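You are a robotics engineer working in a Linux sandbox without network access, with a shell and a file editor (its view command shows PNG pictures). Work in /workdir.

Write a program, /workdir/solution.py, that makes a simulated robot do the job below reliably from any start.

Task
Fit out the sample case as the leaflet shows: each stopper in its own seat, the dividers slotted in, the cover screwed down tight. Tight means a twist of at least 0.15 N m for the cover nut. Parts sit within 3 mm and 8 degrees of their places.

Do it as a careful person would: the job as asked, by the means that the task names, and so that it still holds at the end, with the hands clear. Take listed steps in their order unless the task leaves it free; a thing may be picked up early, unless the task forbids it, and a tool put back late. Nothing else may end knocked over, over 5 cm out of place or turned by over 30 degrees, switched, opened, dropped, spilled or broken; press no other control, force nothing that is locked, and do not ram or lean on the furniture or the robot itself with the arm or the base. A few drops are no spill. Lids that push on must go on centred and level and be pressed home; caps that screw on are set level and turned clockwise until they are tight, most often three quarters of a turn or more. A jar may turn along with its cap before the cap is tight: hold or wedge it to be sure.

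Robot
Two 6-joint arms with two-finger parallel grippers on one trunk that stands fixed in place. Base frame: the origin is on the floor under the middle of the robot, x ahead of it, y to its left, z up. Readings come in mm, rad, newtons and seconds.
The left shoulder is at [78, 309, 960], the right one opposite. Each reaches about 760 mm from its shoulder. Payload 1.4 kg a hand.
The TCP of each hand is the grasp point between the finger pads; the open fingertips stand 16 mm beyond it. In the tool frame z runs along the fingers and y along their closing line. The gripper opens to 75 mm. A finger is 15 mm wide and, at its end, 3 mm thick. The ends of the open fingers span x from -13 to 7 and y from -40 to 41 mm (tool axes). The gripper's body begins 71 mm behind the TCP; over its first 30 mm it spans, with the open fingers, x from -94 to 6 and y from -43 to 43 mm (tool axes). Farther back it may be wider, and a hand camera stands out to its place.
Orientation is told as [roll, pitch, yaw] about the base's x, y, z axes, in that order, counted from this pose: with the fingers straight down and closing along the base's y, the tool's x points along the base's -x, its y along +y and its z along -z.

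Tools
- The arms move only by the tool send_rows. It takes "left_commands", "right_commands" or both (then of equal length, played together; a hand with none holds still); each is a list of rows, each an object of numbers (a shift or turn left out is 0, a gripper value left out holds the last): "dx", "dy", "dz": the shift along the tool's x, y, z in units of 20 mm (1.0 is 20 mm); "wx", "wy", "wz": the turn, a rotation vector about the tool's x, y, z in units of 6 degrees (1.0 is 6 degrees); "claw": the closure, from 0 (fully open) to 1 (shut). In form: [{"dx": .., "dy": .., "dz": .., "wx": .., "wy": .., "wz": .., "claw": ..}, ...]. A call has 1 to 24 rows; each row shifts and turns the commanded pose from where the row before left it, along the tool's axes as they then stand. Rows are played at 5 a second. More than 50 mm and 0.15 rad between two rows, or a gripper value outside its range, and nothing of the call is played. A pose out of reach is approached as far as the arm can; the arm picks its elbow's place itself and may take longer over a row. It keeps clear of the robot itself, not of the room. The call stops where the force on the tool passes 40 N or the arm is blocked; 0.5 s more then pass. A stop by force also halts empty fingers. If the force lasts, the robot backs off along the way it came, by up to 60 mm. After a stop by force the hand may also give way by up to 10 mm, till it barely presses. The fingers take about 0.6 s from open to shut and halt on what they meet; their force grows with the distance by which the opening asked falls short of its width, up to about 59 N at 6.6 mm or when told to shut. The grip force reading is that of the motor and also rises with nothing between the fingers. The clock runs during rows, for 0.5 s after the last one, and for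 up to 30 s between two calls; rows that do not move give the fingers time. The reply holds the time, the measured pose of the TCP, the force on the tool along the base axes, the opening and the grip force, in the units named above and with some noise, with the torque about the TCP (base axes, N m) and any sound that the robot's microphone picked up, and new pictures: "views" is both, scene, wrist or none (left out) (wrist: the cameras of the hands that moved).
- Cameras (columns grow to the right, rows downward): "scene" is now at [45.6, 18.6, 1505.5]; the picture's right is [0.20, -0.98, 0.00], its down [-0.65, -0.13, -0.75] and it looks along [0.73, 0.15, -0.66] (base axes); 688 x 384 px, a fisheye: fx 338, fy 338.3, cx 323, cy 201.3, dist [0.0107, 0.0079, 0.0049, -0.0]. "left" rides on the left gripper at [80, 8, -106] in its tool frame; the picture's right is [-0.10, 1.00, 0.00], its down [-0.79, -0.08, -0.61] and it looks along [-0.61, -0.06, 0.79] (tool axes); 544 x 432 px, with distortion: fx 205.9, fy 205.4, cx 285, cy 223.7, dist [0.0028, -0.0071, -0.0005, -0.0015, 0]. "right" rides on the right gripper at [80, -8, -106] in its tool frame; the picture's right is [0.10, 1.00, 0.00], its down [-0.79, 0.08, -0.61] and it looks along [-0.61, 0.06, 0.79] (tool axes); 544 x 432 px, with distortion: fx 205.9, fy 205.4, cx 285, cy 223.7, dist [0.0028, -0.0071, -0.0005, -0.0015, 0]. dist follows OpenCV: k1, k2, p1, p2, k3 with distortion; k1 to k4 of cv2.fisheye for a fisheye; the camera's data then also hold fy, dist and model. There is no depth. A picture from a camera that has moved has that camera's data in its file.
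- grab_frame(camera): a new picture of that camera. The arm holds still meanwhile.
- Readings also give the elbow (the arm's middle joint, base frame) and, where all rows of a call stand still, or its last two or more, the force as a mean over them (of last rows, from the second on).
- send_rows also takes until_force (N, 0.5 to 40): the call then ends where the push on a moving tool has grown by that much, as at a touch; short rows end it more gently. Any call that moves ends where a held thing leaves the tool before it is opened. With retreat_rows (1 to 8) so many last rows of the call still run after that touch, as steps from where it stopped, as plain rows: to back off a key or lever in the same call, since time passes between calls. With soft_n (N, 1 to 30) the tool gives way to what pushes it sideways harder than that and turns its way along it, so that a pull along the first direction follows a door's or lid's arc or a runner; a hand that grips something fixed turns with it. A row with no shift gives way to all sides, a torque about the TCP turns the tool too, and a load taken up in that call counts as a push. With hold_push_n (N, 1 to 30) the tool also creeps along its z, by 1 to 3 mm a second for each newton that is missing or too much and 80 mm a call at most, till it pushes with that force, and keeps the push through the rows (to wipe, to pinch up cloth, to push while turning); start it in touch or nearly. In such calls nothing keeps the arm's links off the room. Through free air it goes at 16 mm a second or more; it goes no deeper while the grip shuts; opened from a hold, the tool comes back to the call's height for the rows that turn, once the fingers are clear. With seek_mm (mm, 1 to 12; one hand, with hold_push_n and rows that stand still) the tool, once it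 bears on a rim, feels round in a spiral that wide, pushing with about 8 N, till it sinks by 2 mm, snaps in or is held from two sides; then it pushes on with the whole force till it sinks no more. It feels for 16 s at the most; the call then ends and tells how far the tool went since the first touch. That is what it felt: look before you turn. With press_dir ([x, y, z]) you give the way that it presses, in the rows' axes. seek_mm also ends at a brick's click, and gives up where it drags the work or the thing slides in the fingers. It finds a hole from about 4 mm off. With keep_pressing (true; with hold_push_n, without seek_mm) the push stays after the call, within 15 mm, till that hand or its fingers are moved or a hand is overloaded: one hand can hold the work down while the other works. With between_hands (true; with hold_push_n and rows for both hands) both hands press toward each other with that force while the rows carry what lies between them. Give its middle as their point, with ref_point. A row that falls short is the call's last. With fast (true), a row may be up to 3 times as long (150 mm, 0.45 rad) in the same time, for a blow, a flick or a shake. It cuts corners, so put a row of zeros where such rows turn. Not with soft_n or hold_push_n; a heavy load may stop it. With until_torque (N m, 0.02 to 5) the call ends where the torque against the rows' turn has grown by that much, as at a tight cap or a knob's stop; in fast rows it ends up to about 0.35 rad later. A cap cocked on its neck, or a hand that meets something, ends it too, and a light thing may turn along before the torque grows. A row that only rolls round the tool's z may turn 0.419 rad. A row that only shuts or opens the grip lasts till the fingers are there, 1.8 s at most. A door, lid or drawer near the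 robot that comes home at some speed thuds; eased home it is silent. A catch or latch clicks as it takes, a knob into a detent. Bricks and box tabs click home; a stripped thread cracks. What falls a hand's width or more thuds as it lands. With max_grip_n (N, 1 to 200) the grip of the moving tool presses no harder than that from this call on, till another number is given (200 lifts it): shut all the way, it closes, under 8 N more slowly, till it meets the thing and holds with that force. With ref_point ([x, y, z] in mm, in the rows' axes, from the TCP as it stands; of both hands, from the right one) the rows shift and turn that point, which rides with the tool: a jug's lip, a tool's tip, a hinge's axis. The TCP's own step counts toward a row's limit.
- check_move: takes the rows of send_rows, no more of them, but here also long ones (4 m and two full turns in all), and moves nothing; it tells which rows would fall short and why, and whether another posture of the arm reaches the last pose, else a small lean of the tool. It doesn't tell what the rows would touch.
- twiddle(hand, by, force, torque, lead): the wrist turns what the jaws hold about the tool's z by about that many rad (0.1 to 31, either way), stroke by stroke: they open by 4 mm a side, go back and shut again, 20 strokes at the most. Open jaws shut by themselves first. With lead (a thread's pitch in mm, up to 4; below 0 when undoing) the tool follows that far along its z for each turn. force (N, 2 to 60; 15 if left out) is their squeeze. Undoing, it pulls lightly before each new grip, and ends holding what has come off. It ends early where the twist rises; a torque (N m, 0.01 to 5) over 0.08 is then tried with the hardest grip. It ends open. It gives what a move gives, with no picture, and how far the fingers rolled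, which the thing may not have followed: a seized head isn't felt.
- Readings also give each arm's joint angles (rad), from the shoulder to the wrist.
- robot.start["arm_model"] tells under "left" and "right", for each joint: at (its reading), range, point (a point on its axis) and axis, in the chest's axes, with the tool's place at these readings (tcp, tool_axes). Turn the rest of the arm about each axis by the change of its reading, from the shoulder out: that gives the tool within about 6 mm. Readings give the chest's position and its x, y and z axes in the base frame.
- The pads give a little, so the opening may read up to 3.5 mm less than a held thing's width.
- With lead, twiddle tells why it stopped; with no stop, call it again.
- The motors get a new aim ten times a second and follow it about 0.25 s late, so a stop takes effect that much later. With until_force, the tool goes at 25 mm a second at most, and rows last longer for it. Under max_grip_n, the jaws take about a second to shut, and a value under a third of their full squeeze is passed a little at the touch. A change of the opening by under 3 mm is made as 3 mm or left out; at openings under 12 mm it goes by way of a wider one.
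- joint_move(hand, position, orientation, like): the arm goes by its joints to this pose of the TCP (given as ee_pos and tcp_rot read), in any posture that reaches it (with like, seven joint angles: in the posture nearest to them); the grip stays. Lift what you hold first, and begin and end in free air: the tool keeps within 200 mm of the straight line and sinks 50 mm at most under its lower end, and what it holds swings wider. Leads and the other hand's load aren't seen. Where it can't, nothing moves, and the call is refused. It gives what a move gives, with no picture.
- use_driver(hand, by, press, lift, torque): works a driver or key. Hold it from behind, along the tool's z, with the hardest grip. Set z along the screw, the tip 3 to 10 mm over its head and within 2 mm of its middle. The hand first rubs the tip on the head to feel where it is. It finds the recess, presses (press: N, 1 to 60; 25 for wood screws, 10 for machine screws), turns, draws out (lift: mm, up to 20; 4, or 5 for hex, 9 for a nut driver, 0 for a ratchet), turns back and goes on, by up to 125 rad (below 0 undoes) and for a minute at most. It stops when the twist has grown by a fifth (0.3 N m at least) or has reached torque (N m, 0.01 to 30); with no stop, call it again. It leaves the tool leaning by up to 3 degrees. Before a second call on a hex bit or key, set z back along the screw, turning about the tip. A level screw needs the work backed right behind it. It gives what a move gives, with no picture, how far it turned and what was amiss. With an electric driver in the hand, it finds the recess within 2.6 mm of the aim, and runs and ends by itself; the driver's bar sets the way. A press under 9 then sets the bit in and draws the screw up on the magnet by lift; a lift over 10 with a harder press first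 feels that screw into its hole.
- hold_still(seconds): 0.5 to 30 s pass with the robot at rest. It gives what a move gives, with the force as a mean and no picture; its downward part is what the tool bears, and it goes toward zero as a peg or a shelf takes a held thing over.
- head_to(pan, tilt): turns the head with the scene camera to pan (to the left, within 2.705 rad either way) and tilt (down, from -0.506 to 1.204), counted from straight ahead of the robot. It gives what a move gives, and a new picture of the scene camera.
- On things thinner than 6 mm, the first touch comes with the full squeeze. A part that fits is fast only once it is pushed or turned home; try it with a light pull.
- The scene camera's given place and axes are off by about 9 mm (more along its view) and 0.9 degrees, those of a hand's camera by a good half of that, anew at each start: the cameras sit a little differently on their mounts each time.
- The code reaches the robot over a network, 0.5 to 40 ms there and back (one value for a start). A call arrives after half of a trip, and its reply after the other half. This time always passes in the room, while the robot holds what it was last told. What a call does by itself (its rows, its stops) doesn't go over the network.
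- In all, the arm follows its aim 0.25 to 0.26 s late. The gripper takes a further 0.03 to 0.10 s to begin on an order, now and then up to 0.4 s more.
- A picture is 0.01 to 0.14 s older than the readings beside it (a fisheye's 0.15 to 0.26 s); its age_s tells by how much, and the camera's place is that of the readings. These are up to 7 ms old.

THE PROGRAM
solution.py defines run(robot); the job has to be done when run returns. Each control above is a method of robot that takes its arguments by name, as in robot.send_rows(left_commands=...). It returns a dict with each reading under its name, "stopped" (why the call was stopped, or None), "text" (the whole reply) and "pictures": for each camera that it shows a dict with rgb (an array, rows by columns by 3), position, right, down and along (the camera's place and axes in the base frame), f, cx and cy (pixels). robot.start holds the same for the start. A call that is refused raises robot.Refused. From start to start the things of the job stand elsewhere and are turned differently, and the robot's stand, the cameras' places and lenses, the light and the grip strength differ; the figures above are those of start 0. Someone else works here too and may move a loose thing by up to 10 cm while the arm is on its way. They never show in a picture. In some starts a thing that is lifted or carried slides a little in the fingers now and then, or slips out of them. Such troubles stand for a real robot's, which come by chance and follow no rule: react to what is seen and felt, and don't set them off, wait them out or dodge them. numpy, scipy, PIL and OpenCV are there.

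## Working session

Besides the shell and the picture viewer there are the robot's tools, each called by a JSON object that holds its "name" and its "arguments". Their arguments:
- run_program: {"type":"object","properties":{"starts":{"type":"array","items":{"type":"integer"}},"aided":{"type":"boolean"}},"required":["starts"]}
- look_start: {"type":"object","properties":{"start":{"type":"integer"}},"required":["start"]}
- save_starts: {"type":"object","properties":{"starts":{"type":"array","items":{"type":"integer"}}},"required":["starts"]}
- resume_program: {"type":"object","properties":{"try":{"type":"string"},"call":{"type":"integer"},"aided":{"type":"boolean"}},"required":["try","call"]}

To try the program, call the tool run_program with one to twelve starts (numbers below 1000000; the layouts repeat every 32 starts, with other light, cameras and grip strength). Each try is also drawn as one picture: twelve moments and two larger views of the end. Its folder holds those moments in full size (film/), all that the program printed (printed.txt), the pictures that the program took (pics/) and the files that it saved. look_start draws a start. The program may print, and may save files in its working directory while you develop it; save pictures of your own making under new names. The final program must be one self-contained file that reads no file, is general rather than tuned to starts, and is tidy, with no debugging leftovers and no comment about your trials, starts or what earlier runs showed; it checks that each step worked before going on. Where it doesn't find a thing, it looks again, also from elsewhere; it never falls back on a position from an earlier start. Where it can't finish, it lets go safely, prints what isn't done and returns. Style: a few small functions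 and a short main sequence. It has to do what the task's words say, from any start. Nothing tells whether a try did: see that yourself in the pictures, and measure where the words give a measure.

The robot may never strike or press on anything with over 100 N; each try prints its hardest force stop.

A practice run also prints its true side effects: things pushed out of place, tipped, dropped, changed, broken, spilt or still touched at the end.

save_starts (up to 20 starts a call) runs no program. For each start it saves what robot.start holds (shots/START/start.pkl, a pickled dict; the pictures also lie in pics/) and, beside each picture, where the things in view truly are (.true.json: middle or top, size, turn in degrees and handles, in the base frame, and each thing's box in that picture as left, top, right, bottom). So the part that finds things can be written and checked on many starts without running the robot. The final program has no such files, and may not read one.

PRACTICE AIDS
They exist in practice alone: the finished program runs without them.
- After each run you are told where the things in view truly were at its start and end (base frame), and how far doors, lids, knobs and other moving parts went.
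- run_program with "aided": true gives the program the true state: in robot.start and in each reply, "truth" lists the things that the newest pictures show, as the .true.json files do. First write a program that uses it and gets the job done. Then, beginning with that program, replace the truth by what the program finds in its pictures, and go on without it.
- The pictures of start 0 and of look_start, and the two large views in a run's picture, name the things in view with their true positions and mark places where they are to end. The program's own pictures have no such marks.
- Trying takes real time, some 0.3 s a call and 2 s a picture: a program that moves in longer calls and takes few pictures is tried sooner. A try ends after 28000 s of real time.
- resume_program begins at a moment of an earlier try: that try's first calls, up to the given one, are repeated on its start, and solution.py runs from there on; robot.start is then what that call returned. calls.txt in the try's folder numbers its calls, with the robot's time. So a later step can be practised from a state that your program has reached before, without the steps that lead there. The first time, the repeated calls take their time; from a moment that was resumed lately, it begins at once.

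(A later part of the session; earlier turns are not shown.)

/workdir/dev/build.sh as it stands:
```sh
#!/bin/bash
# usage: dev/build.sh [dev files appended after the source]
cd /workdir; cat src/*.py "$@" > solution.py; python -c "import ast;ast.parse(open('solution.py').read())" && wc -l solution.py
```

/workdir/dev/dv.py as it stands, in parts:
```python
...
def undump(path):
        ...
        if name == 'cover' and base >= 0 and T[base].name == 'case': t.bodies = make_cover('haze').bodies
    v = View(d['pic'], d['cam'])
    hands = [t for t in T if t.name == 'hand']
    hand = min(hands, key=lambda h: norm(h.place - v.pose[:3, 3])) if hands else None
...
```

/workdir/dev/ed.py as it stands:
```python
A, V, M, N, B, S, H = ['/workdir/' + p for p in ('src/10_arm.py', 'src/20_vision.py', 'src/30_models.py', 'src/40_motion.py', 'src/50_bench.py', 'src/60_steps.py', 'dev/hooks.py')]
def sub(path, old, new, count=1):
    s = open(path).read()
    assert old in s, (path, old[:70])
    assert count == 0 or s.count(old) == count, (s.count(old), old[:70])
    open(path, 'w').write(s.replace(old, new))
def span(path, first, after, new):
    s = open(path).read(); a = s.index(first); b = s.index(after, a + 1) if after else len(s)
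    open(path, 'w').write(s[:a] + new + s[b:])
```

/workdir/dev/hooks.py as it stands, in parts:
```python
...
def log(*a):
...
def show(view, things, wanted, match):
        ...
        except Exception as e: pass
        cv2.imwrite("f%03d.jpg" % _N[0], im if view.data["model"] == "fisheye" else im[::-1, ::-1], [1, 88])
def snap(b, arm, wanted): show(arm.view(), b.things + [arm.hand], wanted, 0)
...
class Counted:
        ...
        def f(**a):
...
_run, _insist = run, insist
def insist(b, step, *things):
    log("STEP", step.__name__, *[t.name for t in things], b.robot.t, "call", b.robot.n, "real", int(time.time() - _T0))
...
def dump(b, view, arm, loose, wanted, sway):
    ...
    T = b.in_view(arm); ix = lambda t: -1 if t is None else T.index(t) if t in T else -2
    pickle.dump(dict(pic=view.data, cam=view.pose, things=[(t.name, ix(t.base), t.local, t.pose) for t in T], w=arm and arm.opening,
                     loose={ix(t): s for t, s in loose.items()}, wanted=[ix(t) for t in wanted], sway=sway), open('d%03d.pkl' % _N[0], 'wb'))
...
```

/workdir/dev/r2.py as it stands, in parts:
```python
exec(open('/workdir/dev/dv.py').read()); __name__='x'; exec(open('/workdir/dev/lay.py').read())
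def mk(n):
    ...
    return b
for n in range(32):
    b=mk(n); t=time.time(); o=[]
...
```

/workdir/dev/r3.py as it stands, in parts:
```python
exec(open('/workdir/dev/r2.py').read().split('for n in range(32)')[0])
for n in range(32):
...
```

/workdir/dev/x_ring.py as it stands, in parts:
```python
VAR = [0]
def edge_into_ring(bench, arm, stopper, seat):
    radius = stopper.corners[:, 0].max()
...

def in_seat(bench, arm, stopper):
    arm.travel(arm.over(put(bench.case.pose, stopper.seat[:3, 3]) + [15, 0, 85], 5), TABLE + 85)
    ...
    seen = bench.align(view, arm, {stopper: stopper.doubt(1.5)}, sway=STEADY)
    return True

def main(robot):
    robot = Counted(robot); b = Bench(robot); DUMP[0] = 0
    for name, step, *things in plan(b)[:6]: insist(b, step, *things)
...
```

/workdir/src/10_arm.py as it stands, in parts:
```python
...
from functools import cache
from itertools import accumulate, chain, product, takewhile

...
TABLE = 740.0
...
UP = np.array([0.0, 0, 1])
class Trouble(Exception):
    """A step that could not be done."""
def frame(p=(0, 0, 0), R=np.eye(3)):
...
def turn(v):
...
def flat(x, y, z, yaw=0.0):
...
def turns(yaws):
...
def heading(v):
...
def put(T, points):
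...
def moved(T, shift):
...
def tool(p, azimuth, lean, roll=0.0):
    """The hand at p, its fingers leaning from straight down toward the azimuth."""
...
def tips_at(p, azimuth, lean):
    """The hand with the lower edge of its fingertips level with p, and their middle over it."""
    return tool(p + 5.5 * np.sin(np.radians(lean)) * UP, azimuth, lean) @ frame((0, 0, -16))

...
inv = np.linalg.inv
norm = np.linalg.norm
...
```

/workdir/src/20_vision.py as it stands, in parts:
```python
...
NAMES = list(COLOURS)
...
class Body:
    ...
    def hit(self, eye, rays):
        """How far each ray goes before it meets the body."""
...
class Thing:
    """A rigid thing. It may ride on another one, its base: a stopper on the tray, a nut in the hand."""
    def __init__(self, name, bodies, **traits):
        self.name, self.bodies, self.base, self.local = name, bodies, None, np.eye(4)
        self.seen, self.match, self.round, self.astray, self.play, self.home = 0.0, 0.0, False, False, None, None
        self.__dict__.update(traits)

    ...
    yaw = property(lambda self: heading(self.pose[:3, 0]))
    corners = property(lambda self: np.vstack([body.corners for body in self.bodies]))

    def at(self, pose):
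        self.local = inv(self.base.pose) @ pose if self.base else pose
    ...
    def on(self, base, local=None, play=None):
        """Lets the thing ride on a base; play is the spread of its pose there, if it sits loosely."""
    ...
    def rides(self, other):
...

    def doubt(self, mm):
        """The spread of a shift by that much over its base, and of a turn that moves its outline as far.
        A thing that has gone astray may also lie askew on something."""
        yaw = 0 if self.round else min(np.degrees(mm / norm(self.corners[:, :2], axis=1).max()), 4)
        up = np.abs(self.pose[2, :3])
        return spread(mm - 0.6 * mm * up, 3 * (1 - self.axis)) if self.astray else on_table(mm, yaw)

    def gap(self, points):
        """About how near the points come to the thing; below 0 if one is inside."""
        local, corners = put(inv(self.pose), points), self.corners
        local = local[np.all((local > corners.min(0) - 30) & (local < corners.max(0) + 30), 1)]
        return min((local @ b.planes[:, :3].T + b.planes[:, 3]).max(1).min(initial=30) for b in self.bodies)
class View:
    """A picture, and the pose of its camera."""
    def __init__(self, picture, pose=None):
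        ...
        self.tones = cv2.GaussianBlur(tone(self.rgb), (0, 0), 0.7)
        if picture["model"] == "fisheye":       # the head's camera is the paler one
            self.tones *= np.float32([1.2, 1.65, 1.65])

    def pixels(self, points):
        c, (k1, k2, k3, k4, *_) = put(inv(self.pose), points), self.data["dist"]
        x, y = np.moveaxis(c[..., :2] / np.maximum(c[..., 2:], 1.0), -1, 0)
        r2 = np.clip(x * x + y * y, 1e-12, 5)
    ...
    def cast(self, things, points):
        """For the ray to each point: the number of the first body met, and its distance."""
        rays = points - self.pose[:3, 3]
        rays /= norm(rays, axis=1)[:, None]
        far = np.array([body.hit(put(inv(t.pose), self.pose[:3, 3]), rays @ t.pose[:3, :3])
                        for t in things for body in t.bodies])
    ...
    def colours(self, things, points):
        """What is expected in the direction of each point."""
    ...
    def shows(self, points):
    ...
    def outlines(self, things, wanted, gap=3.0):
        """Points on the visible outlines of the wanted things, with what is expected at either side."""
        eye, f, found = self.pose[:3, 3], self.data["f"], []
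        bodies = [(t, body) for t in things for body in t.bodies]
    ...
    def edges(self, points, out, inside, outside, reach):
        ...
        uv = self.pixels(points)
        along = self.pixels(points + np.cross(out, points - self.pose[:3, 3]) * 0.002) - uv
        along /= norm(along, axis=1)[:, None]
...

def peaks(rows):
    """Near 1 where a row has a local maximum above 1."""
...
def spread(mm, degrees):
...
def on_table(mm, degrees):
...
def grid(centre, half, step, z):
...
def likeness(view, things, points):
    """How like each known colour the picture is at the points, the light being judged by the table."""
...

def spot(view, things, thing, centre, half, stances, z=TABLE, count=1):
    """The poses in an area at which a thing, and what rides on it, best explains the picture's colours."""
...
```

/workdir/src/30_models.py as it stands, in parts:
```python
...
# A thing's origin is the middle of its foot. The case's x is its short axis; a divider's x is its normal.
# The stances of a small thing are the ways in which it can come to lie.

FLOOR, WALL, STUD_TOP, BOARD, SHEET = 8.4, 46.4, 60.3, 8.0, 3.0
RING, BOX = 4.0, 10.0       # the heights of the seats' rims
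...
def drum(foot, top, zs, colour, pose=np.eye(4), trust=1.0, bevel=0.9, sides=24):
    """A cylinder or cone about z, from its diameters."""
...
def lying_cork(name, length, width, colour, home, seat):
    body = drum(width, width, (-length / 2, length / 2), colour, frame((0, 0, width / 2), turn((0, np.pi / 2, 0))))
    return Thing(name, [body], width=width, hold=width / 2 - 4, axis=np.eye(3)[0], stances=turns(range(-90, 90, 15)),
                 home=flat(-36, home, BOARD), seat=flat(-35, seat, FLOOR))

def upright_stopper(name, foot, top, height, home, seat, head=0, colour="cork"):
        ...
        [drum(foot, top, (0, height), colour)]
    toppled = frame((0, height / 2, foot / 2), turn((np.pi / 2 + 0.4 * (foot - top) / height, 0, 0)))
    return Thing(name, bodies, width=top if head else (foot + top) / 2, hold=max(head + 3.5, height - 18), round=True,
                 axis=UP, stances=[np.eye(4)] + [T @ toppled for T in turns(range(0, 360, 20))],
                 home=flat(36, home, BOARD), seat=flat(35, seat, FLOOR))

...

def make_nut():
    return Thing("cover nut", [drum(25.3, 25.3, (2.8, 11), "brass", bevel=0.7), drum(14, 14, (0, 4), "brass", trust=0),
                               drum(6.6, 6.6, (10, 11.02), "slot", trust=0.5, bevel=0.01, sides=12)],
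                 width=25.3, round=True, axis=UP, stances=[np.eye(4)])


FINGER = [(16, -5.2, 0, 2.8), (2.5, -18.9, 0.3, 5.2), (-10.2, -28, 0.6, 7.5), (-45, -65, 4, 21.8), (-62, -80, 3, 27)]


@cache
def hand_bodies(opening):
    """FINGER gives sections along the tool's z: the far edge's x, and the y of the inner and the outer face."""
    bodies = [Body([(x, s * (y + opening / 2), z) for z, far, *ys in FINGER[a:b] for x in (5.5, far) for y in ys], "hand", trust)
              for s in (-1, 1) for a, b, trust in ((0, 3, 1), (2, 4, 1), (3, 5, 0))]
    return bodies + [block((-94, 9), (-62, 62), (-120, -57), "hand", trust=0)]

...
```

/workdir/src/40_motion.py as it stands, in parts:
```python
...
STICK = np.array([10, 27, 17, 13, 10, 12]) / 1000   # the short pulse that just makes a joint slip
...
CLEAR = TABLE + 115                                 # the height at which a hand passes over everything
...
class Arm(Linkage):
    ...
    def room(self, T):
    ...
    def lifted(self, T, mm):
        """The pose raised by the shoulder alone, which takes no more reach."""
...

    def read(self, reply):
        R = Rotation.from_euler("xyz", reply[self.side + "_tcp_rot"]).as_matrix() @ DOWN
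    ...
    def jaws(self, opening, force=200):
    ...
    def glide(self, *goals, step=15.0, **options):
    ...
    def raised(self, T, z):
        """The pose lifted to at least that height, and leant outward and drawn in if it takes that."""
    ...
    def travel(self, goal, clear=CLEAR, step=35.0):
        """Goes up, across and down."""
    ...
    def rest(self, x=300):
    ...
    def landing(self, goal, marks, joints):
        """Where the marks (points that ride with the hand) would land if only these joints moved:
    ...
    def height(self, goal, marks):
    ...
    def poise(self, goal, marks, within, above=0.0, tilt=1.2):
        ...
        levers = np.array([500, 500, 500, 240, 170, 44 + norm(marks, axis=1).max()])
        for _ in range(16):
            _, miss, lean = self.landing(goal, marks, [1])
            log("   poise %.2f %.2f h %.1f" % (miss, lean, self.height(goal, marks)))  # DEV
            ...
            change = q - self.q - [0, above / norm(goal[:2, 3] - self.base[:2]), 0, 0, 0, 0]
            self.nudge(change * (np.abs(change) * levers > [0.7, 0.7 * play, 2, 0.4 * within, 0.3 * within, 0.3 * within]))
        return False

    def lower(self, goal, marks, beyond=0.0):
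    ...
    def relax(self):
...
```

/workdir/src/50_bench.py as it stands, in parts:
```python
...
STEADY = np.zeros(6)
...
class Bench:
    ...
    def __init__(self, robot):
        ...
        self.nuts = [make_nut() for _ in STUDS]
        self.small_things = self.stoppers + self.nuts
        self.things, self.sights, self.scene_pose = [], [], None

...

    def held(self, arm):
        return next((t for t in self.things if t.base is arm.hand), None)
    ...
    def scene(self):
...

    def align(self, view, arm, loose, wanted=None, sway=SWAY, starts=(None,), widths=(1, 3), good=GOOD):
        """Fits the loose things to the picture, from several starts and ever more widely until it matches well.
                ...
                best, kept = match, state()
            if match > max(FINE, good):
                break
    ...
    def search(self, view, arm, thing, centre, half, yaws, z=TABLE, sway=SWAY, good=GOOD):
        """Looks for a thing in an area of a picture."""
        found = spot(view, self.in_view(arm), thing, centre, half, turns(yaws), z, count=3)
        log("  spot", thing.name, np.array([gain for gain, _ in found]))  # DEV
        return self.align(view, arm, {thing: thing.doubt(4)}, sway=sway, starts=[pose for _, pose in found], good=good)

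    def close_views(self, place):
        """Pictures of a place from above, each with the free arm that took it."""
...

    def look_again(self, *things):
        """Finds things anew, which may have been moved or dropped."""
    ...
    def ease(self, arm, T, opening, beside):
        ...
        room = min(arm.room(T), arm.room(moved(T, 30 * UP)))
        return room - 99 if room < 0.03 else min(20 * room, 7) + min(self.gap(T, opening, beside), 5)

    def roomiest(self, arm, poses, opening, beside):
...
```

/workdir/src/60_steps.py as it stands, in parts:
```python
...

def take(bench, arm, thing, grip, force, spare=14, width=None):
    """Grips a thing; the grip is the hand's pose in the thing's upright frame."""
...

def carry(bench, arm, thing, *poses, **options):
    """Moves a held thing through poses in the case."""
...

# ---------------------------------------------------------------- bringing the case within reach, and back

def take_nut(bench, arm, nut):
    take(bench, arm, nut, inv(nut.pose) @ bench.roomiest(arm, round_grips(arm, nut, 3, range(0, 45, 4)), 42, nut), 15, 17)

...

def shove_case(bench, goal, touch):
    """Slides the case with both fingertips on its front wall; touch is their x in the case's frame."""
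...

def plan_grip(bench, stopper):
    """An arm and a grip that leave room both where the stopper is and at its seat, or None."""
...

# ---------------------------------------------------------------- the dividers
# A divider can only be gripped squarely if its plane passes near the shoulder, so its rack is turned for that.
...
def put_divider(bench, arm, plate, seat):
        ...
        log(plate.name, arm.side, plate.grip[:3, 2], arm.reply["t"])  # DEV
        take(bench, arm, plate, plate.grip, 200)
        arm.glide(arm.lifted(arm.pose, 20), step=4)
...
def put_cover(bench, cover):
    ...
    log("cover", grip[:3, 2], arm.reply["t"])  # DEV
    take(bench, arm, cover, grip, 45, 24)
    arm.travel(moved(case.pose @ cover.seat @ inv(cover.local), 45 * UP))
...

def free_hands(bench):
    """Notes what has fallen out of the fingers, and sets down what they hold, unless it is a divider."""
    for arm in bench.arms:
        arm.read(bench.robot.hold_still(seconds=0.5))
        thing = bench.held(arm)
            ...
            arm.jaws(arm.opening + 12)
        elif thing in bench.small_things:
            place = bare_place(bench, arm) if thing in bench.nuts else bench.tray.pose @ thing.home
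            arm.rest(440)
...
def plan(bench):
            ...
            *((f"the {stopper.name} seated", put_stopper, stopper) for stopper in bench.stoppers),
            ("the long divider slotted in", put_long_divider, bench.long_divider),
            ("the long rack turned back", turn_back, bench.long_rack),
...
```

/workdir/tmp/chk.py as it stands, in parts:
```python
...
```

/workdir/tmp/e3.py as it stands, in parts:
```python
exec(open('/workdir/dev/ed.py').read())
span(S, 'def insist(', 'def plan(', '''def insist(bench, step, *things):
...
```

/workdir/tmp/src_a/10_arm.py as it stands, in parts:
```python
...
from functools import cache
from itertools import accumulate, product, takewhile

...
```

```bash
cd /workdir && rm -rf tmp/src_b && cp -r src tmp/src_b
cat > tmp/e4.py <<'E'
exec(open('/workdir/dev/ed.py').read())
# ---- vision
sub(V, '''        self.seen, self.match, self.round, self.astray, self.play, self.home = 0.0, 0.0, False, False, None, None
''', '''        self.seen, self.match, self.round, self.astray, self.play, self.home, self.axis = 0.0, 0.0, False, False, None, None, UP
''')
sub(V, '''    corners = property(lambda self: np.vstack([body.corners for body in self.bodies]))
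''', '''    corners = property(lambda self: np.vstack([body.corners for body in self.bodies]))
    middle = property(lambda self: (self.corners.min(0) + self.corners.max(0)) / 2)
''')
span(V, '''    def doubt(self, mm):''', '''    def gap(self, points):''', '''    def doubt(self, mm):
        """The spread of a shift by that much over its base, and of a turn that moves its outline as far.
        A thing that has gone astray may also lie askew on something."""
        yaw = 0 if self.round else min(np.degrees(mm / norm(self.corners[:, :2], axis=1).max()), 4)
        return spread(mm - 0.6 * mm * np.abs(self.pose[2, :3]), mm * (1 - self.axis)) if self.astray else on_table(mm, yaw)

    def resting(self, R):
        """The pose in which it stands on the ground with its middle over the origin, if it is turned so."""
        return frame((*-(R @ self.middle)[:2], -(self.corners @ R[2]).min()), R)

''')
sub(V, '''        if picture["model"] == "fisheye":       # the head's camera is the paler one
            self.tones *= np.float32([1.2, 1.65, 1.65])
''', '''        if picture["model"] == "fisheye":       # the head's camera is the paler one
            self.tones *= np.float32([1.2, 1.65, 1.65])

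    eye = property(lambda self: self.pose[:3, 3])
    parts = property(lambda self: [self])
''')
sub(V, "rays = points - self.pose[:3, 3]", "rays = points - self.eye")
sub(V, "body.hit(put(inv(t.pose), self.pose[:3, 3]), rays", "body.hit(put(inv(t.pose), self.eye), rays")
sub(V, 'eye, f, found = self.pose[:3, 3], self.data["f"], []', 'eye, f, found = self.eye, self.data["f"], []')
sub(V, "np.cross(out, points - self.pose[:3, 3])", "np.cross(out, points - self.eye)")
sub(V, '''def peaks(rows):''', '''class Views(View):
    """Several pictures side by side, to be fitted as one. Its points are those of its latest outlines."""

    def __init__(self, views):
        self.views, self.pose, self.counts = views, views[0].pose, []
        self.rgb, self.tones = np.hstack([v.rgb for v in views]), np.hstack([v.tones for v in views])

    eye = property(lambda self: np.repeat([v.eye for v in self.views], self.counts, 0))
    parts = property(lambda self: self.views)

    def outlines(self, things, wanted, gap=3.0):
        found = [view.outlines(things, wanted, gap) for view in self.views]
        self.counts = [len(points) for points, *_ in found]
        return [np.concatenate(column) for column in zip(*found)]

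    def pixels(self, points):
        shares = zip(self.views, np.split(points, np.cumsum(self.counts)))
        return np.vstack([view.pixels(own) + (k * view.rgb.shape[1], 0) for k, (view, own) in enumerate(shares)])


def peaks(rows):''')
span(V, 'def spot(', None, '''def gains(view, things, thing, poses, patch, area):
    """How much better a thing, with what rides on it, explains the colours: for each pose, shifted all over the area."""
    parts, others = [t for t in things if t.rides(thing)], [t for t in things if not t.rides(thing)]
    like, behind = likeness(view, others, area), view.colours(others, area)
    open_ = np.float32(view.shows(area) & (behind != NAMES.index("hand")))
    explained = np.take_along_axis(like, behind[..., None], -1)[..., 0]
    mean = lambda image, mask: cv2.matchTemplate(image * open_, np.float32(mask / mask.sum()), cv2.TM_CCORR)
    scores, before = [], thing.local
    for pose in poses:
        thing.at(pose)
        labels = view.colours(parts, patch)
        inside = ~np.isin(labels, (NAMES.index("other"), NAMES.index("glass")))
        rim = cv2.dilate(np.uint8(inside), np.ones((7, 7))) > cv2.dilate(np.uint8(inside), np.ones((3, 3)))
        gain = sum(mean(like[..., k] - explained, labels == k) * np.mean(labels[inside] == k) for k in set(labels[inside]))
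        scores.append(gain + 0.5 * mean(explained - 0.6, rim))
    thing.local = before
    return scores


def spot(view, things, thing, centre, half, stances, z=TABLE, count=1):
    """The places in an area at which a thing best explains the colours: for each, its poses with their gains, the best first."""
    size = max(norm(put(inv(thing.pose) @ t.pose, t.corners), axis=1).max() for t in things if t.rides(thing)) + 30
    step, poses = min(size / 22, 5.0), [flat(*centre[:2], z) @ stance for stance in stances]
    patch, area = grid(centre, size, step, z), grid(centre, np.add(half, size), step, z)
    scores, found = np.mean([gains(part, things, thing, poses, patch, area) for part in view.parts], 0), []
    places = area[len(patch) // 2:, len(patch) // 2:][:scores.shape[1], :scores.shape[2]].reshape(-1, 3)
    scores = scores.reshape(len(poses), -1)
    for _ in range(count):
        near = np.flatnonzero(norm(places - places[scores.max(0).argmax()], axis=1) < 24)
        own = [(row.max(), flat(*places[near[row.argmax()]]) @ stance) for row, stance in zip(scores[:, near], stances)]
        found.append(sorted(own, key=lambda option: -option[0]))
        scores[:, near] = -1
    return found
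''')
# ---- models
sub(M, '''# The stances of a small thing are the ways in which it can come to lie.
''', '''# A stopper or a nut is round about its axis, and its last body is the one to be gripped.
''')
sub(M, ''', axis=np.eye(3)[0], stances=turns(range(-90, 90, 15)),
''', ''', axis=np.eye(3)[0],
''')
sub(M, '''    toppled = frame((0, height / 2, foot / 2), turn((np.pi / 2 + 0.4 * (foot - top) / height, 0, 0)))
''', '')
sub(M, '''                 axis=UP, stances=[np.eye(4)] + [T @ toppled for T in turns(range(0, 360, 20))],
''', '')
span(M, 'def make_nut():', 'FINGER = [', '''def make_nut():
    hole = drum(6.6, 6.6, (-0.02, 11.02), "slot", trust=0.5, bevel=0.01, sides=12)
    return Thing("cover nut", [hole, drum(14, 14, (0, 4), "brass", trust=0), drum(25.3, 25.3, (2.8, 11), "brass", bevel=0.7)],
                 width=25.3, round=True)


def stances(thing):
    """The ways in which a stopper or a nut can come to lie."""
    side, over = turn((0, np.pi / 2, 0)), turn((0, np.pi, 0))
    ways = [np.eye(3), over] + [T[:3, :3] @ side for T in turns(range(0, 360, 30))] if thing.round else \\
        [side] + [T[:3, :3] for T in turns(range(-90, 90, 18))]
    return [thing.resting(R) for R in ways]


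''')
sub(A, 'return tool(p + 5.5 * np.sin(np.radians(lean)) * UP', 'return tool(p + 5.5 * abs(np.sin(np.radians(lean))) * UP')
# ---- motion
sub(N, '''    def read(self, reply):''', '''    def above(self, T, mm):
        """The pose raised straight up, if that is within reach."""
        return max(moved(T, mm * UP), self.lifted(T, mm), key=lambda P: min(self.room(P), 0.15))

    def read(self, reply):''')
sub(N, '''        for _ in range(16):
            _, miss, lean = self.landing(goal, marks, [1])''', '''        for count in range(16):
            _, miss, lean = self.landing(goal, marks, [1])''')
sub(N, '''                return True
            q, miss, lean''', '''                return True
            if count > 4 and self.height(goal, marks) > above + play + 5:
                break
            q, miss, lean''')
sub(N, '''0.3 * within, 0.3 * within]))
        return False''', '''0.3 * within, 0.3 * within]))
        self.stick = np.array([STICK, STICK])
        return False''')
# ---- bench
sub(B, '''        found = spot(view, self.in_view(arm), thing, centre, half, turns(yaws), z, count=3)
''', '''        found = [best for best, *_ in spot(view, self.in_view(arm), thing, centre, half, turns(yaws), z, count=3)]
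''')
span(B, '    def close_views(', '    def look_again(', '''    def close_view(self, place):
        """Pictures of a place from three sides, by the nearest free hand."""
        arm = min((arm for arm in self.arms if not self.held(arm)), key=lambda arm: norm(place[:2] - arm.base[:2]))
        self.other(arm).rest()
        arm.jaws(75)
        views = []
        for roll in (-85, 0, 85):
            pose = arm.raised(arm.over(np.array([*place[:2], CLEAR]), 4, roll) @ frame((30, 0, 0)), 0)
            if arm.room(pose) > 0:
                arm.travel(pose)
                views.append(arm.view())
        return Views(views or [self.scene()])

    def find(self, thing, centre, half, yaws, scene):
        """Looks for a thing on the table: from the head, and if need be from a hand."""
        if not (self.search(scene, None, thing, centre, half, yaws, sway=STEADY, good=0.5)
                or self.search(self.close_view(np.array(centre)), None, thing, centre, half, yaws, sway=STEADY)):
            raise Trouble(f"the {thing.name} isn't to be seen")

    def under(self, point):
        """The case or the tray, if the point is over it."""
        return [t for t in (self.case, self.tray) if np.all(np.abs(put(inv(t.pose), point)[:2]) < t.corners[:, :2].max(0))]

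    def find_small(self, thing, scene):
        """Looks closely for a stopper or a nut: wherever the head sees its like, and where it was."""
        last, best = thing.on(None).place.copy(), (GOOD, None)
        hints = [top for top, *_ in spot(scene, self.things, thing, (590, 0), (240, 590), stances(thing), TABLE + 4, count=4)]
        hints = sorted(((gain - norm(T[:3, 3] - last) / 2000, *put(T, thing.middle)) for gain, T in hints), reverse=True)
        log("  hints", *np.array(hints)[:, :3])  # DEV
        thing.astray = True
        for place in np.insert(np.array(hints)[:, 1:], int(hints[0][0] > 0.1), last, 0):
            view, bases = self.close_view(place), self.under(place)
            for base in bases:
                self.align(view, None, {base: base.doubt(3)}, sway=STEADY, good=FAIR)
            for options in spot(view, self.things, thing, place, 70, stances(thing), TABLE + 10 * len(bases), count=2):
                starts = [T for rank, (gain, T) in enumerate(options) if gain > 0 and (rank < 4 or abs(T[2, :3] @ thing.axis) > 0.5)]
                seen = self.align(view, None, {thing: spread(4, 9 - 9 * thing.axis)}, sway=STEADY, starts=starts, widths=[1], enough=1)
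                log("  gain", options[0][0], seen, thing.place, thing.pose[:3, :3] @ thing.axis)  # DEV
                if seen > best[0] and thing.seen > 25:
                    best = seen, thing.pose
            if best[0] > 0.65:
                break
        if best[1] is None:
            thing.at(flat(*last))
            raise Trouble(f"the {thing.name} isn't to be seen")
        thing.at(best[1])

''')
sub(B, 'starts=(None,), widths=(1, 3), good=GOOD):', 'starts=(None,), widths=(1, 3), good=GOOD, enough=FINE):')
sub(B, 'if match > max(FINE, good):', 'if match > max(enough, good):')
sub(B, '''        return room - 99 if room < 0.03 else min(20 * room, 7) + min(self.gap(T, opening, beside), 5)
''', '''        return room - 99 if room < 0.03 else min(20 * room, 7) + np.interp(self.gap(T, opening, beside), (-15, 0, 5), (-45, 0, 5))
''')
E
python tmp/e4.py
```

```text
(no output)
```

```bash
cd /workdir && cat > tmp/e5.py <<'E'
exec(open('/workdir/dev/ed.py').read())
span(S, 'def take(bench', 'def carry(', '''def take(bench, arm, thing, hand, force, spare=14, width=None):
    """Grips a thing, with the hand in that pose relative to where the thing is thought to be."""
    stand, width = lambda: thing.pose if thing.play is None else upright(thing), width or thing.width
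    goal = lambda grip=inv(stand()) @ hand: stand() @ grip
    bench.other(arm).rest()
    arm.jaws(width + spare)
    for _ in range(4):
        arm.travel(arm.above(goal(), 35))
        if bench.observe(arm, thing, 3) < 10:
            break
    arm.glide(arm.above(goal(), 25), arm.above(goal(), 8))
    for _ in range(3):
        if bench.observe(arm, thing) > 8:
            raise Trouble(f"the {thing.name} is being moved")
        if arm.landing(goal(), TIPS, [1])[1] < 1.5 and abs(arm.height(goal(), TIPS)) < 1.6:
            break
        if not arm.poise(goal(), TIPS, 1.0, tilt=2) and arm.height(goal(), TIPS) > 5:
            raise Trouble(f"the fingers don't get down to the {thing.name}")
    arm.jaws(0, force)
    log(" shut", (inv(goal()) @ arm.pose)[:3, 3]) if norm((goal() - arm.pose)[:3, 3]) > 3 else None  # DEV
    arm.relax()
    log(" gripped", arm.opening, (inv(goal()) @ arm.pose)[:3, 3])  # DEV
    if not max(width - 4.5, 2) < arm.opening < width + 2:
        raise Trouble(f"the fingers didn't get the {thing.name}")
    if thing.play is not None:      # the pads set a divider upright and square
        pivot, across = frame(arm.pose[:3, 3]), arm.pose[:3, 1] * np.sign(arm.pose[:3, 1] @ thing.pose[:3, 0])
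        thing.at(pivot @ frame(R=turn(np.cross(thing.pose[:3, 0], across))) @ inv(pivot) @ thing.pose)
    thing.at(moved(thing.pose, -put(inv(arm.pose) @ thing.pose, thing.middle)[1] * arm.pose[:3, 1]))
    if thing.play is None:
        bench.align(arm.view(), arm, {thing: thing.doubt(1)}, sway=STEADY)
    thing.on(arm.hand).astray = False


def let_go(arm, thing, base, spare=12):
    arm.relax()
    arm.jaws(arm.opening + spare)
    thing.on(base)


def bare_table(bench, view, area):
    return (likeness(view, bench.things, area)[..., 0] > 0.45) & (view.colours(bench.things, area) == 0)


def bare_place(bench, arm, aside=0):
    """A bare place where the arm reaches straight down, at least that far to its side of the table."""
    area = grid((450, -(310 + aside / 2) * arm.sign), (120, 310 - aside / 2), 4, TABLE)
    bare = np.pad(np.uint8(bare_table(bench, bench.scene(), area)), 1)
    room = 4 * cv2.distanceTransform(bare, cv2.DIST_L2, 5)[1:-1, 1:-1]
    worth = np.minimum(room, 60) - 0.3 * np.maximum(norm(area - arm.base, axis=2) - 510, 0) - 0.01 * np.abs(area[..., 1])
    log(" bare", room.ravel()[worth.argmax()], area.reshape(-1, 3)[worth.argmax()])  # DEV
    return frame(area.reshape(-1, 3)[worth.argmax()])


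def spare_place(bench, arm, thing):
    """Where a thing can wait."""
    if thing in bench.stoppers and arm is bench.right:
        return bench.tray.pose @ moved(thing.home, (-25 * thing.round, 0, 0))
    return thing.home if thing is bench.cover else bare_place(bench, arm)


def askew(thing, pose):
    """By how many degrees a thing in that pose is tipped out of its proper stance."""
    return np.degrees(abs(np.arcsin(np.clip(pose[2, :3] @ thing.axis, -1, 1)) - np.arcsin(thing.axis[2])))


def unrest(thing, pose):
    """What speaks against letting go of a thing in that pose: it should come to rest properly, or else on its side."""
    return np.interp(askew(thing, pose), (0, 45, 90, 135, 180), (0, 20, 12, 32, 24))


def rest_pose(bench, arm, thing, place):
    """The best pose in which the hand can set down what it holds. What lies on its side is laid crosswise, to be stood up next."""
    def worth(T):
        skew = abs(T[:3, :3] @ thing.axis @ place[:3, 0]) * 8 if thing.round else abs(T[:3, 0] @ place[:3, 1]) * 20
        return bench.ease(arm, T @ inv(thing.local), arm.opening + 12, thing) - unrest(thing, T) - skew

    ways = (tool(UP, side, lean) @ thing.local for side in range(0, 360, 10) for lean in range(-40, 47, 3))
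    return max((moved(thing.resting(T[:3, :3]), place[:3, 3]) for T in ways), key=worth)


def set_down(bench, arm, thing, place):
    goal = rest_pose(bench, arm, thing, place) @ inv(thing.local)
    log(" down", goal[:3, 2], askew(thing, goal @ thing.local))  # DEV
    arm.travel(arm.lifted(goal, 12))
    arm.lower(goal, TIPS, 2)
    let_go(arm, thing, None)
    thing.at(moved(thing.pose, (place[2, 3] - put(thing.pose, thing.corners)[:, 2].min()) * UP))
    if askew(thing, thing.pose) < 25:
        thing.at(flat(*thing.place[:2], place[2, 3], thing.yaw))
    arm.glide(arm.above(arm.pose, 25), step=5)


''')
sub(S, '''# ---------------------------------------------------------------- bringing the case within reach, and back
''', '''# ---------------------------------------------------------------- stoppers and nuts that lie awkwardly

def odd_grips(thing):
    """Hand poses for a small thing however it lies, across it or by its ends, each with the width that it meets."""
    along, lowest = thing.pose[:3, :3] @ thing.axis, put(thing.pose, thing.corners)[:, 2].min()
    ways = [(thing.bodies[-1].middle, side, thing.width) for side in range(0, 360, 20 if abs(along[2]) > 0.98 else 180)]
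    ways += [(thing.middle, side, np.ptp(thing.corners @ thing.axis)) for side in (90, -90) if abs(along[2]) < 0.3]
    for (point, side, width), lean, deep in product(ways, range(-38, 43, 5), (6, 3.5)):
        point, slant = np.maximum(put(thing.pose, point), (-np.inf, -np.inf, lowest + 7.5)), np.radians(abs(lean))
        yield tool(point, heading(along) + side, lean) @ frame((0, 0, (deep - 5.5 * np.sin(slant)) / np.cos(slant) - 16)), width, deep


def odd_grip(bench, thing):
    """The arm, hand pose and width by which a small thing can best be set straight, or None."""
    def worth(arm, hand, width, deep):
        ends = (tool(UP, 0, lean) @ inv(hand) @ thing.pose for lean in range(-34, 45, 6))
        return bench.ease(arm, hand, width + 10, thing) - min(unrest(thing, T) for T in ends) + 1.2 * deep

    options = [(arm, *grip) for grip in odd_grips(thing) if bench.gap(grip[0], grip[1] + 10, thing) > -0.5
               for arm in bench.arms if arm.room(grip[0]) > 0.06]
    return options and max(options, key=lambda option: worth(*option))[:3]


def rake_free(bench, thing):
    """Drags a small thing out of a tight spot, with the fingertips on its top."""
    arm, points = bench.nearest(thing.place), put(thing.pose, thing.corners)
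    space = lambda shift: sum(min(t.gap(points + k * shift + BOX * UP) for t in bench.things if t is not thing) for k in (0.3, 0.6, 1))
    shift = max((25 * T[:3, 0] for T in turns(range(0, 360, 30))), key=space)
    top = np.r_[put(thing.pose, thing.middle)[:2], points[:, 2].max()]
    hand = bench.roomiest(arm, [arm.over(top, lean, roll, 16) for lean in (0, 20) for roll in range(-90, 91, 30)], 8, thing)
    log("rake", arm.side, top, shift)  # DEV
    bench.other(arm).rest()
    arm.jaws(8)
    arm.travel(arm.lifted(hand, 15))
    arm.poise(hand, TIPS, 2, 10, tilt=3)
    arm.lower(hand, TIPS, 4)
    arm.glide(moved(arm.pose, shift), step=4, push=1)
    thing.at(moved(thing.pose, shift))


def take_small(bench, thing, plan, force, spare):
    """Takes a stopper or a nut as planned. While there is no plan, it is set down afresh, or dragged to where that can be done."""
    for _ in range(6):
        if askew(thing, thing.pose) < 20 and (way := plan(bench, thing)):
            return take(bench, way[0], thing, way[1], force, spare)
        if way := odd_grip(bench, thing):
            log("straighten", way[0].side, way[1][:3, 2], way[2], askew(thing, thing.pose))  # DEV
            place = spare_place(bench, way[0], thing)
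            take(bench, way[0], thing, way[1], force, 10, way[2])
            set_down(bench, way[0], thing, place)
        else:
            rake_free(bench, thing)
        bench.look_again(thing)
    raise Trouble(f"the {thing.name} can't be set straight")


# ---------------------------------------------------------------- bringing the case within reach, and back
''')
span(S, 'def take_nut(', 'def shove_case(', '''def nut_arm(bench, nut):
    return bench.arms[bench.nuts.index(nut) // 2]


def nut_grip(bench, nut):
    """The nut's arm and a hand pose for it, or None."""
    arm = nut_arm(bench, nut)
    toward = heading(nut.place - arm.base) - nut.yaw
    hands = [nut.pose @ tips_at(3 * UP, toward + side, lean) for side in (0, 20, -20, 40, -40, 60, -60, 80, -80) for lean in range(0, 45, 4)]
    hand = bench.roomiest(arm, hands, 42, nut)
    return (arm, hand) if arm.room(hand) > 0.05 and bench.gap(hand, 42, nut) > 0.5 else None


def park_nut(bench, nut):
    """Sets a nut aside, at the side of the arm that is to screw it on."""
    place = bare_place(bench, nut_arm(bench, nut), 220)
    take_small(bench, nut, nut_grip, 15, 17)
    set_down(bench, nut_arm(bench, nut), nut, place)


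''')
sub(S, '    take_nut(bench, arm, nut)\n', '    take_small(bench, nut, nut_grip, 15, 17)\n')
span(S, 'def plan_grip(', 'def edge_into_ring(', '''def stopper_grip(bench, stopper):
    """An arm and a hand pose that leave room both where the stopper is and at its seat, or None."""
    sides = range(-80, 81, 20) if stopper.round else [0, 180]
    here, options = stopper.pose @ flat(0, 0, 0, -stopper.yaw * stopper.round), []
    for arm, lean in product(bench.arms, range(4, 37, 4)):
        grips = [tips_at((0, 0, stopper.hold), side, lean) for side in sides]
        pick, place = (np.array([bench.ease(arm, T @ G, stopper.width + spare, stopper) for G in grips]) - 0.01 * np.abs(sides)
                       for T, spare in ((here, 14), (bench.case.pose @ moved(stopper.seat, 3 * UP), 8)))
        options.append((pick.max() + place.max() - 0.12 * lean, arm, here @ grips[pick.argmax()]))
    worth, arm, hand = max(options, key=lambda option: option[0])
    log(stopper.name, arm.side, worth, hand[:3, 2], arm.reply["t"])  # DEV
    return (arm, hand) if worth > -20 and bench.gap(hand, stopper.width + 14, stopper) > 0.5 else None


''')
span(S, 'def in_seat(', '# ---------------------------------------------------------------- the dividers', '''def seat_stopper(bench, stopper):
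    take_small(bench, stopper, stopper_grip, 10, 14)
    arm = bench.holder(stopper)
    seats = [stopper.seat @ T for T in turns(range(0, 360, 10 if stopper.round else 180))]
    hand = lambda seat: bench.case.pose @ seat @ inv(stopper.local)
    seat = max(seats, key=lambda T: bench.ease(arm, hand(T), stopper.width + 8, stopper) - 0.01 * abs(heading(-hand(T)[:3, 0])))
    bring(bench, arm, stopper, moved(seat, 45 * UP))
    if stopper.round:
        edge_into_ring(bench, arm, stopper, seat)
    else:
        enter(bench, arm, stopper, seat, [(x, 0, 0) for x in (-20, 20)], BOX, 0.8, max(BOX - stopper.hold, 0))
    let_go(arm, stopper, bench.case, 8)
    arm.glide(moved(arm.pose, 25 * UP), step=5)
    return arm


def in_seat(bench, stopper):
    off = put(inv(bench.case.pose @ stopper.seat) @ stopper.pose, stopper.middle) - stopper.middle
    log(" off seat", off, askew(stopper, stopper.pose))  # DEV
    return norm(off) < (2.2 if stopper.round else 3) and askew(stopper, stopper.pose) < 6


def put_stopper(bench, stopper):
    """Seats a stopper, unless it sits already, and looks whether it does."""
    arm = bench.right if in_seat(bench, stopper) else seat_stopper(bench, stopper)
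    if stopper.astray:      # it has just been seen in its seat from three sides
        stopper.on(bench.case).astray = False
        return
    bench.other(arm).rest()
    arm.travel(arm.over(put(bench.case.pose, stopper.seat[:3, 3]) + [15, 0, 85], 5), TABLE + 85)
    view = arm.view()
    bench.observe(arm, stopper.on(bench.case, stopper.seat).base, view=view)
    if not (bench.align(view, arm, {stopper: stopper.doubt(1.5)}, sway=STEADY) and in_seat(bench, stopper)):
        raise Trouble(f"the {stopper.name} isn't in its seat")


''')
sub(S, 'take(bench, arm, plate, plate.grip, 200)', 'take(bench, arm, plate, upright(plate) @ plate.grip, 200)')
sub(S, 'take(bench, arm, cover, grip, 45, 24)', 'take(bench, arm, cover, cover.pose @ grip, 45, 24)')
span(S, '''        elif thing in bench.small_things:
            place = bare''', 'def insist(', '''        elif thing not in bench.dividers or for_good:
            place = spare_place(bench, arm, thing)
            arm.rest(440)
            bench.observe_held(arm, thing)
            set_down(bench, arm, thing, place)


''')
sub(S, '''def free_hands(bench):
    """Notes what has fallen out of the fingers, and sets down what they hold, unless it is a divider."""''',
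'''def free_hands(bench, for_good=False):
    """Notes what has fallen out of the fingers, and sets down what they hold. A divider is kept for another try."""''')
sub(S, '''        free_hands(bench)
        for arm in filter(bench.held, bench.arms):
            set_down(bench, arm, bare_place(bench, arm))
''', '''        free_hands(bench, for_good=True)
''')
sub(S, '''            ("the long divider slotted in",''', '''            *((f"the {stopper.name} checked", put_stopper, stopper) for stopper in bench.stoppers),
            ("the long divider slotted in",''')
sub(B, '''        self.small_things = self.stoppers + self.nuts
''', '''        self.small_things, self.dividers = self.stoppers + self.nuts, [self.long_divider, *self.short_dividers]
''')
sub(B, '''    def held(self, arm):''', '''    def nearest(self, place):
        return min((arm for arm in self.arms if not self.held(arm)), key=lambda arm: norm(place[:2] - arm.base[:2]))

    def held(self, arm):''')
sub(B, '''        arm = min((arm for arm in self.arms if not self.held(arm)), key=lambda arm: norm(place[:2] - arm.base[:2]))
        self.other(arm).rest()
        arm.jaws(75)
        views = []
''', '''        arm, views = self.nearest(place), []
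        self.other(arm).rest()
        arm.jaws(75)
''')
sub(H, 'im if view.data["model"] == "fisheye" else', 'im if view.parts[0].data["model"] == "fisheye" else')
sub(H, "dict(pic=view.data, cam=view.pose,", "dict(pic=[v.data for v in view.parts], cam=[v.pose for v in view.parts],")
sub('/workdir/dev/dv.py', "    v = View(d['pic'], d['cam'])\n", "    v = View(d['pic'], d['cam']) if isinstance(d['pic'], dict) else View(d['pic'][0], d['cam'][0]) if len(d['pic']) == 1 else Views([View(*a) for a in zip(d['pic'], d['cam'])])\n")
E
python tmp/e5.py && dev/build.sh dev/hooks.py dev/full.py && python dev/chk.py
cat > dev/k1.py <<'E'
exec(open('/workdir/dev/r2.py').read().split('for n in range(32)')[0])
rng=np.random.default_rng(int(sys.argv[1]))
for n in range(14):
    b=mk(rng.integers(32)); b.things=[b.table]+b.things+b.stoppers; k=rng.integers(10) if n%3==0 else 5+rng.integers(5); s=b.stoppers[k]
    for t in b.stoppers[:k]: t.on(b.case,t.seat)
    st=stances(s); T=flat(0,0,0,rng.uniform(0,360))@st[rng.integers(1,len(st))]
    while True:
        p=np.array([rng.uniform(380,600),rng.uniform(-450,150),740.]); u=b.under(p); p[2]+=8.5*len(u)
        s.on(None).at(moved(T,p)); s.astray=True
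        if min(t.gap(put(s.pose,s.corners)+.5*UP) for t in b.things if t is not s)>0: break
    o=[s.name[:7],p[:2].round(),u[0].name if u else 'table','%.0f'%askew(s,s.pose)]; t0=time.time()
    for _ in range(5):
        if askew(s,s.pose)<20 and stopper_grip(b,s): o.append('OK'); break
        way=odd_grip(b,s)
        if not way: o.append('RAKE'); break
        a,hand,w=way; a.hand.at(hand); s.on(a.hand); a.opening=w
        place=spare_place(b,a,s) if a is b.right else flat(470,460,740)
        R=rest_pose(b,a,s,place); e=b.ease(a,R@inv(s.local),w+12,s); s.on(None).at(R); k=askew(s,R); o.append('%s%.0f(%.0f)'%(a.side[0],k,e))
        if k<30: s.at(flat(*s.place[:2],place[2,3],s.yaw))
        else:
            ax=R[:3,:3]@s.axis; s.at(moved(s.resting(flat(0,0,0,heading(ax))[:3,:3]@turn((0,np.pi/2,0))),place[:3,3]))
    print(*o,'%.0fs'%(time.time()-t0),flush=True)
E
(python dev/k1.py 0 > tmp/k0.txt 2>&1 &) ; python dev/k1.py 1; sleep 5; cat tmp/k0.txt
```

```text
1942 solution.py
unused: ['chain', 'extra', 'load', 'os', 'renew', 'snap', 'spy', 'truth']
unused methods: []
plastic [ 589. -263.] table 180 r98(12) r90(12) r8(12) OK 6s
tapered [ 498. -252.] tray 90 r90(12) r90(12) r90(12) r90(12) r90(12) 6s
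metal-t [ 409. -208.] table 90 r90(12) r8(12) OK 3s
tapered [ 545. -282.] tray 90 r8(12) OK 1s
jar bun [ 539. -125.] table 90 r90(12) r13(7) OK 3s
tapered [ 593. -140.] table 90 r90(12) r8(12) OK 3s
natural [515. 100.] case 0 l0(12) OK 1s
jar bun [ 481. -413.] tray 180 r98(11) r90(12) r11(9) OK 6s
metal-t [ 546. -361.] tray 90 r90(12) r8(12) OK 3s
plastic [ 553. -335.] tray 90 r8(12) OK 2s
tapered [568.  67.] table 90 r13(12) OK 1s
tapered [ 564. -281.] tray 90 r8(12) OK 1s
fat spa [ 592. -360.] table 0 r0(12) OK 1s
plastic [582.  46.] table 90 l8(12) OK 2s
wood-to [581. -86.] table 90 r8(12) OK 3s
tapered [586.  40.] table 90 l90(12) l90(12) l90(12) l90(12) l90(12) 11s
plastic [ 541. -345.] tray 90 r8(12) OK 3s
long wi [ 446. -196.] table 0 OK 0s
plastic [596. -39.] table 180 l98(12) l90(12) l90(12) l90(12) l90(12) 12s
tapered [ 466. -369.] tray 90 r8(12) OK 3s
jar bun [ 585. -235.] table 90 r90(12) r16(11) OK 5s
metal-t [ 511. -247.] tray 90 r90(12) r23(12) OK 3s
wood-to [563.  22.] table 90 r90(12) r90(12) r90(12) r90(12) r90(12) 5s
dark gr [ 393. -248.] table 0 OK 0s
```

```bash
cd /workdir && python - <<'E'
exec(open('/workdir/dev/ed.py').read())
sub(S,'for lean in range(-34, 45, 6))','for lean in range(-22, 45, 6))')
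sub(A,'accumulate, chain, product','accumulate, product')
E
sed -i 's/range(14):/range(26):/' dev/k1.py; sed -i "s/p=np.array(\[rng.uniform(380,600),rng.uniform(-450,150),740.\])/p=np.array([rng.uniform(380,600 if n%2 else 510),rng.uniform(-450 if n%2 else -150,150),740.])/" dev/k1.py; (python dev/k1.py 0 > tmp/k0.txt 2>&1 &) ; python dev/k1.py 1 | cut -c1-90; sleep 15; cat tmp/k0.txt
```

```text
plastic [ 439. -110.] case 180 r177(12) r90(12) r90(12) r90(12) r90(12) 13s
wood-to [596. 127.] table 90 l8(12) OK 2s
metal-t [480. -86.] case 90 l8(12) OK 3s
metal-t [ 463. -260.] tray 90 r8(12) OK 3s
metal-t [ 445. -127.] case 90 r88(12) r23(12) OK 5s
plastic [ 549. -135.] table 90 r90(12) r90(12) r90(12) r90(12) r90(12) 7s
natural [479. -42.] case 0 OK 0s
tapered [ 594. -279.] table 90 r90(12) r13(12) OK 3s
metal-t [459.  92.] case 90 l90(12) l90(12) l90(12) l90(12) l90(12) 6s
jar bun [ 478. -227.] table 90 r90(12) r90(12) r90(12) r90(12) r90(12) 6s
jar bun [453. -34.] case 90 r90(12) r90(12) r90(12) r90(12) r90(12) 6s
metal-t [569. -11.] table 90 l18(12) OK 1s
wood-to [485.  86.] case 90 l8(12) OK 2s
jar bun [ 532. -352.] tray 90 r90(12) r90(12) r90(12) r90(12) r90(12) 7s
plastic [461. -75.] case 90 r90(12) r90(12) r90(12) r90(12) r90(12) 7s
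plastic [ 394. -419.] table 90 r8(12) OK 2s
wood-to [488. -97.] case 90 l90(12) l8(12) OK 3s
plastic [ 499. -322.] tray 90 r13(12) OK 2s
jar bun [442.  42.] case 90 l90(12) l90(12) l90(12) l90(12) l90(12) 8s
jar bun [ 469. -270.] tray 90 r18(12) OK 3s
tapered [450. -30.] case 90 r8(12) OK 2s
natural [ 388. -395.] table 0 OK 0s
wood-to [441.  90.] case 90 l23(12) OK 2s
plastic [ 571. -332.] tray 90 r90(12) r90(12) r90(12) r90(12) r90(12) 6s
natural [478. -56.] case 0 OK 0s
jar bun [ 584. -449.] table 90 r90(12) r90(12) r90(12) r90(12) r90(12) 9s
wood-to [488.  86.] case 90 l8(12) OK 3s
wood-to [ 393. -248.] table 90 r90(12) r90(12) r90(12) r90(12) r90(12) 7s
plastic [445. -22.] case 90 r90(12) r90(12) r90(12) r90(12) r90(12) 7s
tapered [ 589. -174.] table 90 r8(12) OK 1s
metal-t [452.  93.] case 90 l89(12) l90(12) l90(12) l90(12) l90(12) 9s
plastic [ 412. -206.] table 90 r8(12) OK 2s
tapered [434.  99.] case 90 r90(12) r8(12) OK 3s
plastic [440. -28.] case 180 r98(12) r90(12) r8(12) OK 8s
tapered [388. -36.] case 180 RAKE 1s
short w [595.  15.] table 0 OK 0s
wood-to [ 473. -100.] case 90 r8(12) OK 2s
metal-t [ 495. -397.] tray 90 r90(12) r18(12) OK 3s
tapered [477. -97.] case 90 r90(12) r8(12) OK 3s
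metal-t [549.  99.] table 90 l89(12) l8(12) OK 3s
plastic [ 445. -101.] case 90 r90(12) r90(12) r90(12) r90(12) r90(12) 7s
fat spa [ 556. -161.] table 0 OK 0s
tapered [452. -83.] case 90 l90(12) l90(12) l90(12) l90(12) l90(12) 7s
metal-t [537. -20.] table 90 RAKE 0s
wood-to [455. -93.] case 90 r8(12) OK 2s
jar bun [ 479. -213.] table 90 r90(12) r90(12) r90(12) r90(12) r90(12) 6s
wood-to [461. -26.] case 90 r90(12) r90(12) r90(12) r90(12) r90(12) 7s
dark gr [ 443. -313.] tray 0 r0(12) OK 2s
metal-t [452. -92.] case 90 r8(12) OK 2s
jar bun [ 561. -211.] table 180 r103(12) r90(12) r90(12) r90(12) r90(12) 8s
fat spa [443. -95.] case 0 OK 0s
tapered [591. -88.] table 90 r90(12) r13(12) OK 3s
```

```bash
cd /workdir && cat > dev/k2.py <<'E'
exec(open('/workdir/dev/r2.py').read().split('for n in range(32)')[0])
b=mk(3); a=b.right
for r in (380,420,460,500):
  print(r,' '.join('%d:%s'%(az,(lambda L:'%d..%d'%(L[0],L[-1]) if L else '-')([l for l in range(-40,47,2) if min(a.room(tips_at((60+r,-300,752+h),az,l)) for h in (0,30))>0.06])) for az in range(-135,136,15)))
E
python dev/k2.py
```

```text
380 -135:- -120:-40..-4 -105:-40..24 -90:-40..46 -75:-40..46 -60:-34..46 -45:-26..46 -30:-22..46 -15:-20..46 0:-18..46 15:-20..46 30:-22..46 45:-26..46 60:-34..46 75:-40..46 90:-40..46 105:-40..24 120:-40..-4 135:-
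420 -135:- -120:-40..-6 -105:-40..26 -90:-40..46 -75:-38..46 -60:-26..46 -45:-18..46 -30:-14..46 -15:-12..46 0:-12..46 15:-12..46 30:-14..46 45:-18..46 60:-26..46 75:-38..46 90:-40..46 105:-40..26 120:-40..-6 135:-
460 -135:- -120:-40..-8 -105:-40..26 -90:-40..46 -75:-26..46 -60:-14..46 -45:-8..46 -30:-6..46 -15:-4..46 0:-4..46 15:-4..46 30:-6..46 45:-8..46 60:-14..46 75:-26..46 90:-40..46 105:-40..26 120:-40..-8 135:-
500 -135:- -120:-40..-12 -105:-40..24 -90:-32..44 -75:-8..46 -60:0..46 -45:4..46 -30:4..46 -15:6..46 0:6..46 15:6..46 30:4..46 45:4..46 60:0..46 75:-8..46 90:-32..44 105:-40..24 120:-40..-12 135:-
```

```bash
cd /workdir && python - <<'E'
exec(open('/workdir/dev/ed.py').read())
span(S,'def rest_pose(','def set_down(','''def rest_pose(bench, arm, thing, place):
    """The best pose in which the hand can set down what it holds."""
    def worth(T):
        total = bench.ease(arm, T @ inv(thing.local), arm.opening + 12, thing) - unrest(thing, T)
        if askew(thing, T) > 45 and total > -50:     # it has to be taken once more, with the fingers leaning far back
            again = tips_at(put(T, thing.middle) - 6 * UP, heading(T[:3, :3] @ thing.axis), -38)
            return total + max(bench.ease(arm, again, thing.width + 10, thing), -10) / 2 - 6
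        return total - 20 * (not thing.round) * abs(T[:3, 0] @ place[:3, 1])

    ways = (tool(UP, side, lean) @ thing.local for side in range(0, 360, 10) for lean in range(-40, 47, 3))
    return max((moved(thing.resting(T[:3, :3]), place[:3, 3]) for T in ways), key=worth)


''')
E
(python dev/k1.py 0 > tmp/k0.txt 2>&1 &) ; python dev/k1.py 1 > tmp/k1.txt; sleep 10; cat tmp/k[01].txt | grep -v "OK"; cat tmp/k[01].txt | grep -c OK;  cat tmp/k[01].txt | grep -o "[lr][0-9]*([0-9-]*) OK" | sort | uniq -c | tr '\n' ' '
```

```text
tapered [388. -36.] case 180 RAKE 2s
metal-t [537. -20.] table 90 RAKE 0s
jar bun [ 561. -211.] table 180 r103(10) r90(12) r90(12) r90(12) r90(12) 16s
jar bun [ 478. -227.] table 90 r90(12) r90(12) r90(12) r90(12) r90(12) 8s
47
      1 l18(12) OK       1 l23(12) OK      10 l8(12) OK       1 r0(12) OK       1 r13(12) OK       1 r18(12) OK       1 r26(11) OK      25 r8(12) OK 
```

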